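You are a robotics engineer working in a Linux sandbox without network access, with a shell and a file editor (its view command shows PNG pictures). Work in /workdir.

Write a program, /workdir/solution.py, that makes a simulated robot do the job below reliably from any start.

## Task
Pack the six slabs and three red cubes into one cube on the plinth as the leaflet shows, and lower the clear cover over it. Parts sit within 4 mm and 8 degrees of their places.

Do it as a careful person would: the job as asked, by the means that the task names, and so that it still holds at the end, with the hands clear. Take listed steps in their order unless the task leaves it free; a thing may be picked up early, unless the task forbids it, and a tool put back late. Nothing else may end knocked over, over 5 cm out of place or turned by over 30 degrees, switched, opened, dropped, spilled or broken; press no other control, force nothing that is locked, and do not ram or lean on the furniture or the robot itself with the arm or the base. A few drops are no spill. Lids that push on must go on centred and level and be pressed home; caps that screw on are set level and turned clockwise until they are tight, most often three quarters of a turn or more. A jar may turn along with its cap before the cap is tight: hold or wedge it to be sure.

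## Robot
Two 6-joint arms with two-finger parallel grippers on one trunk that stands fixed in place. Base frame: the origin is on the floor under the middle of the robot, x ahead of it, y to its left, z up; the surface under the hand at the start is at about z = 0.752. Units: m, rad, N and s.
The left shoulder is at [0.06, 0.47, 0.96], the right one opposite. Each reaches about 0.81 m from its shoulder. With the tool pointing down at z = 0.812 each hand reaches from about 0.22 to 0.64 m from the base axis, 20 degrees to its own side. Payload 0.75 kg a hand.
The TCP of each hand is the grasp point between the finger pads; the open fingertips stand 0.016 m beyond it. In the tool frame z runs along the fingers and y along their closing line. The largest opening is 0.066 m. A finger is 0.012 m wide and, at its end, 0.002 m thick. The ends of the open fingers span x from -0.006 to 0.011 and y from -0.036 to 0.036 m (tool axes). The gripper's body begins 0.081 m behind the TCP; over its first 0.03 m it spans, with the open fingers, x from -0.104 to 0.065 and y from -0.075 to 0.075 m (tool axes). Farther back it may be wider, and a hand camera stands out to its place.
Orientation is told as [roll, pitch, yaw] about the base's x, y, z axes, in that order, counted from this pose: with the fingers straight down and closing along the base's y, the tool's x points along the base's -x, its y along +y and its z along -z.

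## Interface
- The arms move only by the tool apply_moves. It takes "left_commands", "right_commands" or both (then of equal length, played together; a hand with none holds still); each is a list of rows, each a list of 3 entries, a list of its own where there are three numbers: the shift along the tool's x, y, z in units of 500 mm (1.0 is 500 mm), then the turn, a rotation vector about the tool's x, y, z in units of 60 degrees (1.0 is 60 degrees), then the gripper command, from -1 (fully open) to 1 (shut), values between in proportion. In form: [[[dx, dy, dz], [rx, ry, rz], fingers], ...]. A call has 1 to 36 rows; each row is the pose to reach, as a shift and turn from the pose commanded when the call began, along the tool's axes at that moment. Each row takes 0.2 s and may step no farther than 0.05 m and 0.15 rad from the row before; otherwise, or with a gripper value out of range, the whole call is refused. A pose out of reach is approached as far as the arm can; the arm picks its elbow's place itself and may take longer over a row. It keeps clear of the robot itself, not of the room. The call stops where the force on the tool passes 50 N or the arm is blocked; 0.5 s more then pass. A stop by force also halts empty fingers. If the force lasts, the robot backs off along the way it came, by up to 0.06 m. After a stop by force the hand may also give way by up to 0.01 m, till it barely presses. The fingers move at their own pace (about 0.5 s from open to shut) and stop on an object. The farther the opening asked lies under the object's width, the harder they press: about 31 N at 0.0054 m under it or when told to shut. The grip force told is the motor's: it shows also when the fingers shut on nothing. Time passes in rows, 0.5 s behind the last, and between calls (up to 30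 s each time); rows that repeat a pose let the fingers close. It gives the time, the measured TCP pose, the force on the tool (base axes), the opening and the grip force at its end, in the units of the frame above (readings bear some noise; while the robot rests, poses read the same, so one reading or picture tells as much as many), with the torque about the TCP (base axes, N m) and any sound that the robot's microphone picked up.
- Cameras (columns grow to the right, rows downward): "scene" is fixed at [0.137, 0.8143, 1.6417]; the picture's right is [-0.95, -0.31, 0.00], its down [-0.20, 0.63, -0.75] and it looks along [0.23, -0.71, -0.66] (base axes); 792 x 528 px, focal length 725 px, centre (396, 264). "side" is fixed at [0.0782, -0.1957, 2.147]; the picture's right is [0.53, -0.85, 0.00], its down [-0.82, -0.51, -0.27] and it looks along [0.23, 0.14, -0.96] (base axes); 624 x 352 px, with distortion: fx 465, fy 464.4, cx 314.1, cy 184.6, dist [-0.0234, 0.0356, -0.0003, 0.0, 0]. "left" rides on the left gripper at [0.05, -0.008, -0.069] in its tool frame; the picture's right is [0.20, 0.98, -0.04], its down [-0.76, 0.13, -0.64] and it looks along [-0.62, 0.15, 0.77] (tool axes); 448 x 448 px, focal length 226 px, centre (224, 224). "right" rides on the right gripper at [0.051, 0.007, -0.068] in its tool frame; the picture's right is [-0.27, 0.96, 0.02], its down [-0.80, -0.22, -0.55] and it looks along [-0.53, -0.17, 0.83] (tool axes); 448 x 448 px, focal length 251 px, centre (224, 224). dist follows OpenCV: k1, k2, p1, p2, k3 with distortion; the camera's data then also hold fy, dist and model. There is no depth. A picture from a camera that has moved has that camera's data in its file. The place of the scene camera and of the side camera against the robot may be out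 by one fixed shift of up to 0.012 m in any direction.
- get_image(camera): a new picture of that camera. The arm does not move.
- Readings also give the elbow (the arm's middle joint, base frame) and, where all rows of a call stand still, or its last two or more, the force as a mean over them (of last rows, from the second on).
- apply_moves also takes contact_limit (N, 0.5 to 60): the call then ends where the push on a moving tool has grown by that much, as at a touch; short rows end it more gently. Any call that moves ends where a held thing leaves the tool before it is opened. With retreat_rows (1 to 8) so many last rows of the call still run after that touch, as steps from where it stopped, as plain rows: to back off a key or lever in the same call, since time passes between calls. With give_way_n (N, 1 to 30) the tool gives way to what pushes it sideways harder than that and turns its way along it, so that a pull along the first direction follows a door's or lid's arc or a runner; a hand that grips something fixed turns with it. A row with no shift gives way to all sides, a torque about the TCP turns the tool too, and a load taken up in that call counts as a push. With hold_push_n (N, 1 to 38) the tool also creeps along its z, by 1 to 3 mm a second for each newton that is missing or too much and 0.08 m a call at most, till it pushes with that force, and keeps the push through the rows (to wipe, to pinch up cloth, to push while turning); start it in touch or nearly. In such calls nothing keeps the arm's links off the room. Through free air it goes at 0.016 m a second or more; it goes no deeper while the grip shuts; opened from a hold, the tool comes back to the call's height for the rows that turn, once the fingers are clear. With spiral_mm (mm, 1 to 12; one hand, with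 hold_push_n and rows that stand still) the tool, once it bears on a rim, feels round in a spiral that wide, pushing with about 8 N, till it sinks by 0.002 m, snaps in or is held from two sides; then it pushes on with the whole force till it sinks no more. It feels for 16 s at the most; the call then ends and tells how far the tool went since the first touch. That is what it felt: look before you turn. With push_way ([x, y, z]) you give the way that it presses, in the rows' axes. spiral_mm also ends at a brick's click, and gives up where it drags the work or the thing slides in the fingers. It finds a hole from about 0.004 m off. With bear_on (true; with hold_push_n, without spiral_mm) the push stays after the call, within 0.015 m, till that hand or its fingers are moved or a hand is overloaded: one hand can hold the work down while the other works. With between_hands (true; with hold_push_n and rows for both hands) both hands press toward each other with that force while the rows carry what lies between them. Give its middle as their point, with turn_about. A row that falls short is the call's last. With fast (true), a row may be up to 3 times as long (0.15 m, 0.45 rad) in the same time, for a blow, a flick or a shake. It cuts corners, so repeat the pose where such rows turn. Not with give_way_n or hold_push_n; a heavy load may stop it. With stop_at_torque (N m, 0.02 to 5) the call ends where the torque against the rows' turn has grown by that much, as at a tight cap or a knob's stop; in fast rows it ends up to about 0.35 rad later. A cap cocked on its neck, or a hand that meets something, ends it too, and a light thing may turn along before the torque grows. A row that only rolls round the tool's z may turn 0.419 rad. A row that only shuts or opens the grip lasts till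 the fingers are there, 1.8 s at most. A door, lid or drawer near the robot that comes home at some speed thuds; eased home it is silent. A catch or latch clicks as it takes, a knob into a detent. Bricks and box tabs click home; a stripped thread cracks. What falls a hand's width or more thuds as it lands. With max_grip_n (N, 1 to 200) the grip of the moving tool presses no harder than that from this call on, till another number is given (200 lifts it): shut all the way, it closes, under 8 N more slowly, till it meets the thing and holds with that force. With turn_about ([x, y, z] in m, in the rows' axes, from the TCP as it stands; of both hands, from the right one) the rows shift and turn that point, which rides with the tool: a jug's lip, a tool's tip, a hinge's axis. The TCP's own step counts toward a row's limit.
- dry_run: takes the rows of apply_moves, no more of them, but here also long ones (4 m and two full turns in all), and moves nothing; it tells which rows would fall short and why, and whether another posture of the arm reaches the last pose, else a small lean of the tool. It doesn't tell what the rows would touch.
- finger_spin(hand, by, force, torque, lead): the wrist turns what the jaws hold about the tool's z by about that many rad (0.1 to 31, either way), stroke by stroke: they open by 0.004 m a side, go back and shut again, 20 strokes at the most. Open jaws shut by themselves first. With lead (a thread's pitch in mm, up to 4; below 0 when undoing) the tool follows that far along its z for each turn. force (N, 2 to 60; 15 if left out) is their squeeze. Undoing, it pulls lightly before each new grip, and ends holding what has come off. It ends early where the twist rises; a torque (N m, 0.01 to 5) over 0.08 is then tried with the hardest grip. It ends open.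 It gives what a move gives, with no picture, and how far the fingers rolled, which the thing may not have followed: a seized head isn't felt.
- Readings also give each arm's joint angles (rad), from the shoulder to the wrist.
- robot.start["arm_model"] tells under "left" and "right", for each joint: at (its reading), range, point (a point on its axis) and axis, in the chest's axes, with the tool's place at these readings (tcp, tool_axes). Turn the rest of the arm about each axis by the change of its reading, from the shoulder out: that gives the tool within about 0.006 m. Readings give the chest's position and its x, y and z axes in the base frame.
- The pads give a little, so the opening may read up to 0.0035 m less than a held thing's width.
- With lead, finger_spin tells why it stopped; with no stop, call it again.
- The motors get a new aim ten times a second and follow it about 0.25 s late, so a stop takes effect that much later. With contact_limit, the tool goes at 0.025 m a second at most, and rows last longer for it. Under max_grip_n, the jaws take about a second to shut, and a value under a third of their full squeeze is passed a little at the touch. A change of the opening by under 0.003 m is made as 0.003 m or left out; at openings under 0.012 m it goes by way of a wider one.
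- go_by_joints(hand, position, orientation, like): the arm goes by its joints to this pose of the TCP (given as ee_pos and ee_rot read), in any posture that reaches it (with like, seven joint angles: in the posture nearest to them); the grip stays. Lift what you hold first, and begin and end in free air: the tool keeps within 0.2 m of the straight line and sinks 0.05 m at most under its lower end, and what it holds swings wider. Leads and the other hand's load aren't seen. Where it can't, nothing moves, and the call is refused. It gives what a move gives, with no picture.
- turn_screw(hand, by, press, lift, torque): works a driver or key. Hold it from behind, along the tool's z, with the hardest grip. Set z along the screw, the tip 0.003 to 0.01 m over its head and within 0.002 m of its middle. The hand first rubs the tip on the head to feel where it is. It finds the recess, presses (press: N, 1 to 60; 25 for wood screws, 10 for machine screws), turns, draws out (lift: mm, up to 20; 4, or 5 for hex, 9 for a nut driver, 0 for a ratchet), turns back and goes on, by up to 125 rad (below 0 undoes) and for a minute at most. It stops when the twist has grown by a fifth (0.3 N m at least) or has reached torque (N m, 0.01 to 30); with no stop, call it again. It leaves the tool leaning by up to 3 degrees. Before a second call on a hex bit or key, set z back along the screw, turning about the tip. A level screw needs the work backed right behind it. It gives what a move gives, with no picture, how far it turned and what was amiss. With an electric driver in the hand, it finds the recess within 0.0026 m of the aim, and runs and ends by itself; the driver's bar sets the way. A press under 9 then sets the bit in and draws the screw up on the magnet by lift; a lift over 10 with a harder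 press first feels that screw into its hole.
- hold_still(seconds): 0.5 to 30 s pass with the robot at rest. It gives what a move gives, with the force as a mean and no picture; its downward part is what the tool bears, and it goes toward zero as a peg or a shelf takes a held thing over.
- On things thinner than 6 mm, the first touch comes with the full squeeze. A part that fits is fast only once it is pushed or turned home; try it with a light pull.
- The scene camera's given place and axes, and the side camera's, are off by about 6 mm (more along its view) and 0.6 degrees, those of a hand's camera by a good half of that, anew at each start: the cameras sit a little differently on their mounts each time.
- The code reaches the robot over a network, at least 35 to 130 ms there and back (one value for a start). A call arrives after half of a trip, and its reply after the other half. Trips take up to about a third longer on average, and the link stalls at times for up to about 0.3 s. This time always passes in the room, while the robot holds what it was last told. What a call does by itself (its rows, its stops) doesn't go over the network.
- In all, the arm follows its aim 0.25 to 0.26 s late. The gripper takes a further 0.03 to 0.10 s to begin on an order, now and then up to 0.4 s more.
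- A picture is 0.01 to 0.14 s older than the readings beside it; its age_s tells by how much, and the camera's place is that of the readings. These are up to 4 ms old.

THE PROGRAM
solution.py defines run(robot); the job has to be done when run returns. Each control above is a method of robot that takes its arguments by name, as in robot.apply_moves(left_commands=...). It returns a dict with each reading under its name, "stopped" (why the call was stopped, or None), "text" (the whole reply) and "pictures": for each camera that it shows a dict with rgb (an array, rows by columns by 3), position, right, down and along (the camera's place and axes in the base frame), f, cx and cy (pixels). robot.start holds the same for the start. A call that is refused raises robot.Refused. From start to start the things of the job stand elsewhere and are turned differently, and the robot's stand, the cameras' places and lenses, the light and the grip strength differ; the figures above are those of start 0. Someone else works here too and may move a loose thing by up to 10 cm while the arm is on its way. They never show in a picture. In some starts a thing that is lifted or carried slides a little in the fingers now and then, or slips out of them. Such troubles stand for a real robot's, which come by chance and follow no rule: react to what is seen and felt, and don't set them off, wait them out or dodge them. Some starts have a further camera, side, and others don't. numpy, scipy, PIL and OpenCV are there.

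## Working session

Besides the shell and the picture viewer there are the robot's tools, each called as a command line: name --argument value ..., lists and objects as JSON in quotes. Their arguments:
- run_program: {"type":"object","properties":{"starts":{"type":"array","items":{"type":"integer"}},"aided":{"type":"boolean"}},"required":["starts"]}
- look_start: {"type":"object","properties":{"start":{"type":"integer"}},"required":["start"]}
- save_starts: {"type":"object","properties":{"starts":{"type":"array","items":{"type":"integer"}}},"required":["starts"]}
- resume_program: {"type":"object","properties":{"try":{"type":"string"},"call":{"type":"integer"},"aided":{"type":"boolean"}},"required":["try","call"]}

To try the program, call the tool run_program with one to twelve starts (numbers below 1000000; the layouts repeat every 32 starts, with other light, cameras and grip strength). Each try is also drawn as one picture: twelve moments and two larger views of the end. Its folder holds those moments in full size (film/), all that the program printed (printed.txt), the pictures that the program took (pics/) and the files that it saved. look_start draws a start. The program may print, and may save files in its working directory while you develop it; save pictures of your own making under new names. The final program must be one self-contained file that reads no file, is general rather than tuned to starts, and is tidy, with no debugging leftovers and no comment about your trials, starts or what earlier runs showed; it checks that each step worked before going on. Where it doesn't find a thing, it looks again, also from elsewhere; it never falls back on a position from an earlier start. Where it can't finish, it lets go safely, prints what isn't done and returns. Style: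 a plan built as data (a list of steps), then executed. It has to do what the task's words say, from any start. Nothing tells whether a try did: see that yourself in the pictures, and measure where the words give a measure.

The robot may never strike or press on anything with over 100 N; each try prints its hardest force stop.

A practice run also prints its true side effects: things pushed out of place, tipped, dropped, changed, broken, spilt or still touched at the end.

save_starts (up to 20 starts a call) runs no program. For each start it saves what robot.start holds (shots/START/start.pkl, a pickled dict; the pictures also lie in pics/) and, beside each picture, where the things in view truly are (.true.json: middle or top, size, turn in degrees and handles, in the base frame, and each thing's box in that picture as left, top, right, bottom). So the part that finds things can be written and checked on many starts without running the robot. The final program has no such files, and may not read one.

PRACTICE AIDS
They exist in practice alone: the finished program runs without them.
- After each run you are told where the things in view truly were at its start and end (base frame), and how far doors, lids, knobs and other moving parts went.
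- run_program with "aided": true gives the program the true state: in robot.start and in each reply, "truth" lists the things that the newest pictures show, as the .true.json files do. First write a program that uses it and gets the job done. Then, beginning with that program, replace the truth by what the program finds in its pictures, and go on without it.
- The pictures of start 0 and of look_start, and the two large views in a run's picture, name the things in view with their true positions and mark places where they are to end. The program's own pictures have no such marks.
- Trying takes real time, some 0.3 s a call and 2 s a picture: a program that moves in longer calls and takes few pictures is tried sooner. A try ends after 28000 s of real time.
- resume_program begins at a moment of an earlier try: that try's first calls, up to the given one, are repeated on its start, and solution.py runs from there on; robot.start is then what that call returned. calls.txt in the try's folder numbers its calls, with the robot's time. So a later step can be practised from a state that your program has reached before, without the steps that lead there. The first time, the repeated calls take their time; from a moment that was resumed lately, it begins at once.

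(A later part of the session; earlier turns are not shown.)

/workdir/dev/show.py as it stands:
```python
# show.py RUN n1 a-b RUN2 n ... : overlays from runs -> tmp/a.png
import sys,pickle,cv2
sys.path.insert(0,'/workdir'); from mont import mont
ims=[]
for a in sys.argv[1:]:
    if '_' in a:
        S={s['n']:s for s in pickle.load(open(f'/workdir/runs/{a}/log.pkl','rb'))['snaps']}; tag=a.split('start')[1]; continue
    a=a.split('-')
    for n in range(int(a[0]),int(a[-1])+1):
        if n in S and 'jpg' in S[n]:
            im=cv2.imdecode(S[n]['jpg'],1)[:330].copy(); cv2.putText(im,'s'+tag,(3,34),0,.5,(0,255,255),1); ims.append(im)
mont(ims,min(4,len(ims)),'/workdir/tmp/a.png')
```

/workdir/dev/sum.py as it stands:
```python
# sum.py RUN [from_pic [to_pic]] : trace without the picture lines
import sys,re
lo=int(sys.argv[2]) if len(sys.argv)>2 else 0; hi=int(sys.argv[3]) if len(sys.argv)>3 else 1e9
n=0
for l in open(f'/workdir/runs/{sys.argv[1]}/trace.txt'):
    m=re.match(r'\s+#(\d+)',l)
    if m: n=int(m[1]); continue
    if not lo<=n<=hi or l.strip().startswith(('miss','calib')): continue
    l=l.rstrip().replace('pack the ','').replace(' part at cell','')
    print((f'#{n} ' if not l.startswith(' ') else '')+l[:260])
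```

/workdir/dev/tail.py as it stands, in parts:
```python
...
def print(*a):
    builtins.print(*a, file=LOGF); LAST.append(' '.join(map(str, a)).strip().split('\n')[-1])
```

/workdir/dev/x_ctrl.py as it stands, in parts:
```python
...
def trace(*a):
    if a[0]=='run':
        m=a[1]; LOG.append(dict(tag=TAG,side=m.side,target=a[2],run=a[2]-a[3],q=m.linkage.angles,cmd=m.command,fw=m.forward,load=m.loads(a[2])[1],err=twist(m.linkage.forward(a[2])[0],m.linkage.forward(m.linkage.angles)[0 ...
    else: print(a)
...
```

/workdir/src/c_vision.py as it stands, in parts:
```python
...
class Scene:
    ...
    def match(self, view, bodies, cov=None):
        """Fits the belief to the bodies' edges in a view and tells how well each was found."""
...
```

```bash
cd /workdir && awk '/#302 /,/#315 /' runs/008_start0/trace.txt | grep miss | cut -c1-120; echo; awk '/#325 /,/#333 /' runs/008_start0/trace.txt | grep miss| cut -c1-120; python3 - <<'EOF'
import re,numpy as np
np.set_printoptions(precision=1,suppress=True)
for s in range(6):
  for side in 'lr':
    M=[];cur=None
    for l in open(f'/workdir/runs/008_start{s}/trace.txt'):
        m=re.match(r'\s+#\d+ c\d+ (.)',l)
        if m: cur=m[1]
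        m=re.match(r'\s+miss \[(.*?)\]',l)
        if m and cur==side: M.append(list(map(float,m[1].split())))
    M=np.array(M); r=np.hypot(M[:,0],M[:,1]); print(s,side,len(M),'xy pct',np.percentile(r,[50,90,99]),'z',np.percentile(M[:,2],[2,10,50,90,98]))
EOF
python3 dev/show.py 008_start0 306 310 313 314 328 331 332 334; cat dev/x_ctrl.py dev/a_ctrl.py; head -c 1500 runs/008_start1/calls.txt
```

```text
      miss [-0.5 -1.8 -0.3] [0.1 0.1 -0.1]
      miss [1.9 -3.6 8.1] [-0.6 -0.3 -0.1] held [2.8 -0.2 24.9] [11.0 0.0]
      miss [2.5 -3.3 7.0] [-0.7 -0.4 0.2] held [2.8 -0.2 24.9] [11.0 0.0]
      miss [1.9 -2.1 2.4] [-0.4 -0.4 -0.1] held [2.8 -0.2 24.9] [11.1 0.1]
      miss [0.0 0.8 0.2] [0.3 0.1 -0.2] held [2.8 -0.2 25.0] [11.1 0.1]
      miss [0.8 -1.4 0.5] [-0.2 0.1 0.1] held [2.8 -0.2 24.7] [11.1 0.0]
      miss [-0.5 -1.0 2.2] [-0.4 0.0 -0.0] held [2.8 -0.2 24.9] [11.0 0.0]
      miss [1.1 -0.6 1.9] [0.0 -0.4 -0.1] held [2.8 -0.2 25.1] [11.0 0.0]
      miss [0.9 -0.6 1.8] [0.2 -0.4 -0.1] held [2.8 -0.3 25.1] [11.0 0.0]
      miss [0.9 -0.6 1.2] [0.5 -0.3 -0.0] held [2.8 -0.3 25.0] [11.0 0.0]
      miss [0.6 -0.8 1.3] [0.5 -0.2 -0.0] held [2.8 -0.3 25.2] [10.9 0.0]
      miss [-0.3 -0.9 -2.1] [0.2 0.4 0.2] held [2.8 -0.3 24.9] [11.0 -0.0]

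      miss [0.3 -2.0 -0.4] [-0.2 -0.2 0.0] held [4.7 -0.7 20.2] [-8.4 0.7]
      miss [-0.1 -0.8 0.5] [0.1 0.3 -0.0] held [4.8 -0.8 20.0] [-8.3 0.6]
      miss [1.0 -1.3 -0.7] [0.1 0.4 -0.0] held [4.8 -0.8 19.9] [-8.3 0.5]
      miss [-0.3 -1.5 -0.9] [-0.2 0.4 0.1] held [4.9 -0.8 19.8] [-8.5 0.4]
      miss [-0.4 1.2 -0.8] [-0.0 0.4 0.1] held [5.0 -0.7 19.7] [-8.3 0.4]
      miss [0.6 0.2 -0.6] [-0.3 0.2 0.2] held [4.9 -0.6 19.7] [-8.3 0.4]
      miss [-0.4 -0.5 -2.7] [-0.0 0.3 0.1] held [5.1 -0.7 19.6] [-8.3 0.3]
0 l 110 xy pct [1.2 2.6 4. ] z [-2.6 -1.8 -0.2  2.6  5. ]
0 r 55 xy pct [1.3 2.5 3.6] z [-2.8 -1.4 -0.2  2.5  3.4]
1 l 43 xy pct [1.6 2.3 3.4] z [-3.8 -2.7  0.   1.4  3.5]
1 r 24 xy pct [1.4 3.2 5. ] z [-10.2  -4.4  -0.9   3.    3.3]
2 l 45 xy pct [0.9 1.9 3.6] z [-2.9 -2.2  0.1  1.8  4. ]
2 r 9 xy pct [1.  1.9 4.1] z [-1.3 -0.8  0.4  1.8  4.2]
3 l 49 xy pct [0.9 1.9 2.5] z [-1.7 -0.9  0.2  1.1  1.5]
3 r 17 xy pct [0.9 1.7 2.2] z [-1.7 -1.4 -0.2  1.2  2.4]
4 l 93 xy pct [1.4 3.3 6.2] z [-11.5  -6.7  -0.3   1.5   3.4]
4 r 32 xy pct [1.1 2.  2.7] z [-2.1 -2.  -0.5  2.6  3.6]
5 l 60 xy pct [1.3 2.5 2.8] z [-2.  -1.5 -0.2  1.6  1.9]
5 r 30 xy pct [1.  2.2 2.8] z [-1.4 -1.   0.4  2.   4.3]
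import pickle
LOG=[]
def trace(*a):
    if a[0]=='run':
        m=a[1]; LOG.append(dict(tag=TAG,side=m.side,target=a[2],run=a[2]-a[3],q=m.linkage.angles,cmd=m.command,fw=m.forward,load=m.loads(a[2])[1],err=twist(m.linkage.forward(a[2])[0],m.linkage.forward(m.linkage.angles)[0])))
    else: print(a)
def run(robot):
    global TAG
    be=Belief(); arm=Arm(robot,be,'left'); other=Arm(robot,be,'right'); rng=np.random.default_rng(1)
    other.go_by_joints(pose((.33,-.45,1.02),FINGERS_DOWN)); arm.go_by_joints(pose((.33,.45,1.02),FINGERS_DOWN))
    try:
        for i in range(36):
            base=pose((.33+rng.normal()*.012,rng.normal()*.012,.86),rotation(Z*rng.uniform(-2.5,.5))@FINGERS_DOWN)
            TAG='far'; arm.move(moved(base,.03*Z),base)
            for k,(dz,s) in enumerate(((.015,2.5),(.02,.8),(0,3),(.007,.6),(0,1))):
                base=moved(base,np.r_[rng.normal(size=2)*s*MM,-dz],rng.normal(size=3)*(.6*DEG if k==0 else .2*DEG)); TAG=f'{i%3} s{k}'
                if i%3==0: arm.move(base,step=.006); TAG+=' again'; arm.move(base)
                elif i%3==1:
                    path=arm.line(base,arm.linkage.angles,.006); path+= [path[-1]]
                    path[-2]=path[-2]-np.array([2,2,0,6,6,8])*1e-3*np.where(np.abs(path[-1]-arm.linkage.angles)<np.array([2,0,0,6,6,8])*1e-3,1,0)
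                    arm.run(path)
                else:
                    arm.move(base,step=.006); q=arm.solve(base); TAG+=' dither'
                    amp=np.array([4,0,0,12,12,12])*1e-3; c=np.where(amp>0,q-arm.lags.mean(0),arm.command)
                    arm.send([c+amp*f for f in (1,-.85,.7,-.55,.4,-.25,0)]); trace('run',arm,q,q)
        print(arm.lags*1e3)
    finally: pickle.dump(LOG,open('log.pkl','wb'))
import pickle,numpy as np,sys,glob
np.set_printoptions(suppress=True,linewidth=220,precision=1)
Ls=[pickle.load(open(f,'rb')) for f in sorted(glob.glob(f'/workdir/runs/{sys.argv[1]}_start*/log.pkl'))]; L=sum(Ls,[])
for t in sorted({e['tag'] for e in L}):
    E=np.array([e['err'] for e in L if e['tag']==t]); Q=np.array([e['q']-e['target'] for e in L if e['tag']==t])*1e3
    xy=np.linalg.norm(E[:,:2],axis=1)*1e3
    print(f'{t:14s} xy rms {np.sqrt((xy**2).mean()):.2f} max {xy.max():.1f}  z {E[:,2].mean()*1e3:.1f}+-{E[:,2].std()*1e3:.1f} rot {np.degrees(np.linalg.norm(E[:,3:],axis=1)).mean():.2f} q',Q.mean(0),Q.std(0))
for L in Ls:
  for d in(0,1):
    print(d,end=' ')
    for j in range(6):
        a=np.array([(e['q']-e['cmd'])[j] for e in L if e['fw'][j]==d and abs(e['run'][j])>.008 and 'dither' not in e['tag']])*1e3
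        print(f'{a.mean():6.1f}+-{a.std():.1f} ({len(a)})' if len(a) else '-',end='  ')
    print()
for e in Ls[2][44:76]: print(f"{e['tag']:12s}",'run',e['run']*1e3,'lag',(e['q']-e['cmd'])*1e3,'err',e['err'][:3]*1e3)
1 1.8 s go_by_joints
2 3.3 s go_by_joints
3 7.5 s apply_moves
4 8.6 s apply_moves
5 8.7 s get_image
6 9.9 s apply_moves
7 10.0 s get_image
8 12.8 s apply_moves
9 12.8 s get_image
10 18.7 s apply_moves
11 18.8 s get_image
12 24.7 s apply_moves
13 25.5 s apply_moves
14 25.5 s get_image
15 30.4 s apply_moves
16 30.4 s get_image
17 33.9 s apply_moves
18 34.0 s get_image
19 40.0 s apply_moves
20 43.6 s apply_moves
21 44.7 s apply_moves
22 44.8 s get_image
23 46.9 s apply_moves
24 46.9 s get_image
25 49.3 s apply_moves
26 49.4 s get_image
27 53.8 s apply_moves
28 53.9 s get_image
29 59.5 s apply_moves
30 60.7 s apply_moves
31 60.7 s get_image
32 65.4 s apply_moves
33 65.5 s get_image
34 68.7 s apply_moves
35 68.7 s get_image
36 73.3 s apply_moves
37 73.3 s get_image
38 76.7 s apply_moves
39 76.7 s get_image
40 80.6 s apply_moves
41 80.7 s get_image
42 86.3 s apply_moves
43 91.3 s apply_moves
44 92.0 s apply_moves
45 92.1 s get_image
46 97.7 s apply_moves
47 99.9 s apply_moves
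48 99.9 s get_image
49 104.6 s apply_moves
50 104.7 s get_image
51 108.0 s apply_moves
52 108.1 s get_image
53 111.8 s apply_moves
54 111.9 s get_image
55 115.7 s apply_moves
56 115.7 s get_image
57 119.8 s apply_moves
58 119.8 s get_image
59 125.2 s apply_moves
60 126.8 s apply_moves
61 126.8 s get_image
62 131.9 s apply_moves
63 131.9 s get_image
64 137.7 s apply_moves
65 137.7 s get_image
66 140.8 s apply_moves
67 140.9 s get_image
68 144.5 s apply_moves
69 144.5 s get_image
70 148.9 s apply_moves
71 152.7 
```

View /workdir/tmp/a.png

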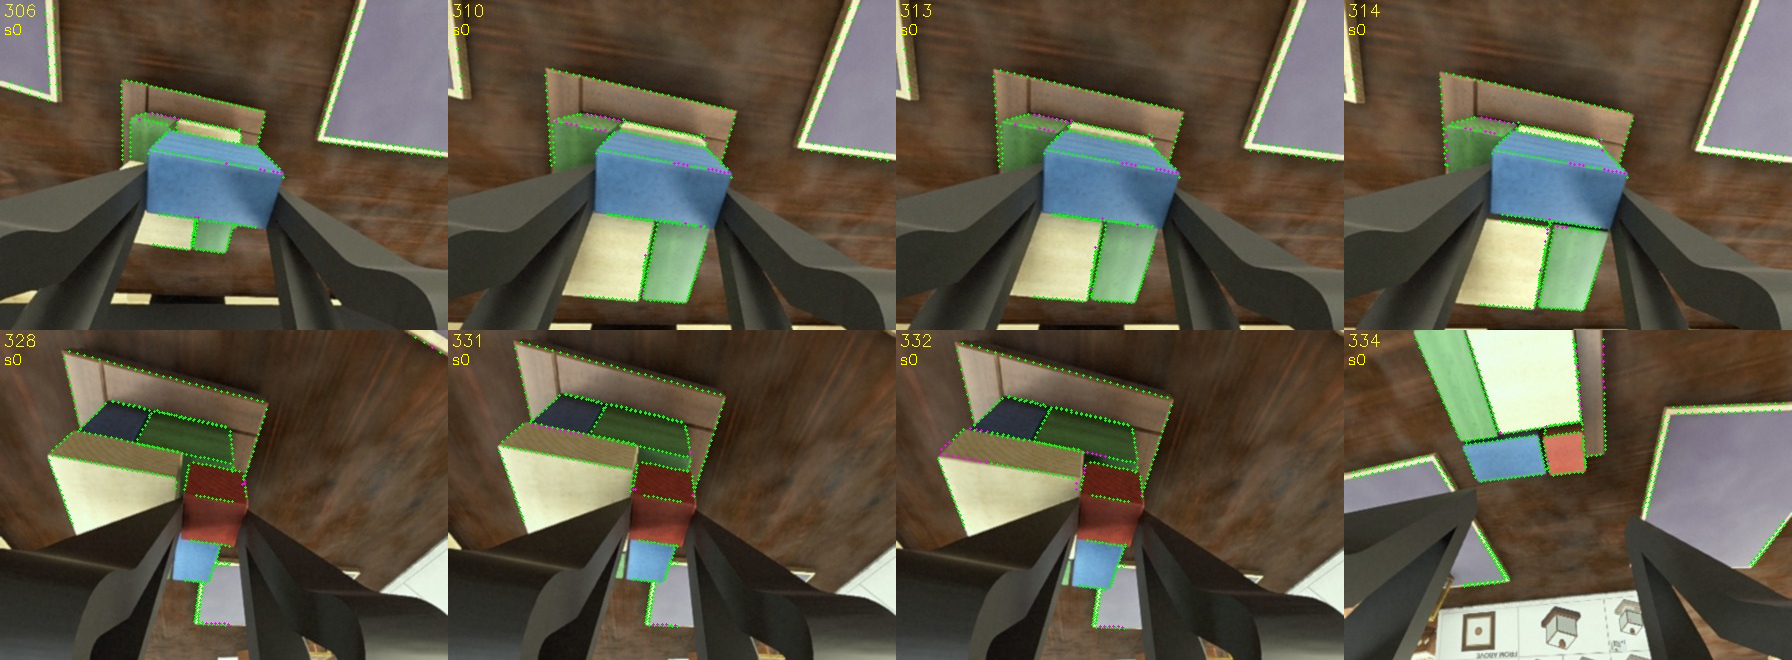

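```bash
cd /workdir && for s in 0 2 3 4 5; do echo "== $s $(python3 dev/sum.py 008_start$s | grep -m1 'STEP draw')"; awk '/STEP draw/{exit} {print}' runs/008_start$s/trace.txt | grep -oE "^   #[0-9]+|F:boa[0-9/]+" | awk '/#/{n=$1} /F:/{printf "%s %s; ", n,$1}' | cut -c1-900; echo; done; python3 dev/show.py 008_start4 1 4 6 9 008_start5 1 4 6 9 008_start2 6 7 9 10
```

```text
== 0 #14 STEP draw the plinth into reach call 43 k 1.024
#1 F:boa7/95/8/7; #1 F:boa8/76/6/6; #6 F:boa5/95/6/7; #9 F:boa7/97/8/7; 

== 2 #14 STEP draw the plinth into reach call 44 k 0.989
#1 F:boa8/99/8/6; #1 F:boa8/75/6/7; #5 F:boa5/77/5/6; #6 F:boa5/96/8/5; 

== 3 #12 STEP draw the plinth into reach call 40 k 1.047
#1 F:boa5/90/6/6; #2 F:boa5/98/8/5; #6 F:boa7/98/8/5; 

== 4 #14 STEP draw the plinth into reach call 44 k 0.976
#1 F:boa7/99/8/7; #6 F:boa7/95/8/5; 

== 5 #50 STEP draw the plinth into reach call 129 k 0.949
#1 F:boa6/77/6/6; #1 F:boa5/99/7/6; #2 F:boa5/84/7/6; #4 F:boa7/76/6/6; #4 F:boa7/79/6/5; #5 F:boa6/80/6/6; #6 F:boa8/80/6/8; #6 F:boa6/92/6/7; #8 F:boa5/90/4/6; #8 F:boa5/78/4/5; #9 F:boa7/90/7/5; #9 F:boa7/82/6/7; #11 F:boa7/79/7/6; #11 F:boa6/83/6/6; #13 F:boa6/75/6/4; #13 F:boa6/81/6/5; #13 F:boa7/75/6/6; #14 F:boa7/87/7/3; #14 F:boa7/82/6/6; #19 F:boa6/78/5/3; #21 F:boa6/75/6/6; #23 F:boa7/80/7/4; #26 F:boa6/76/6/3; #28 F:boa6/86/7/6; #28 F:boa7/76/6/5; #31 F:boa6/79/6/8; #31 F:boa8/76/6/7; #34 F:boa5/89/6/5; #34 F:boa5/90/6/5; #37 F:boa5/97/8/4; #41 F:boa7/87/7/3; #48 F:boa7/95/8/5; 
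```

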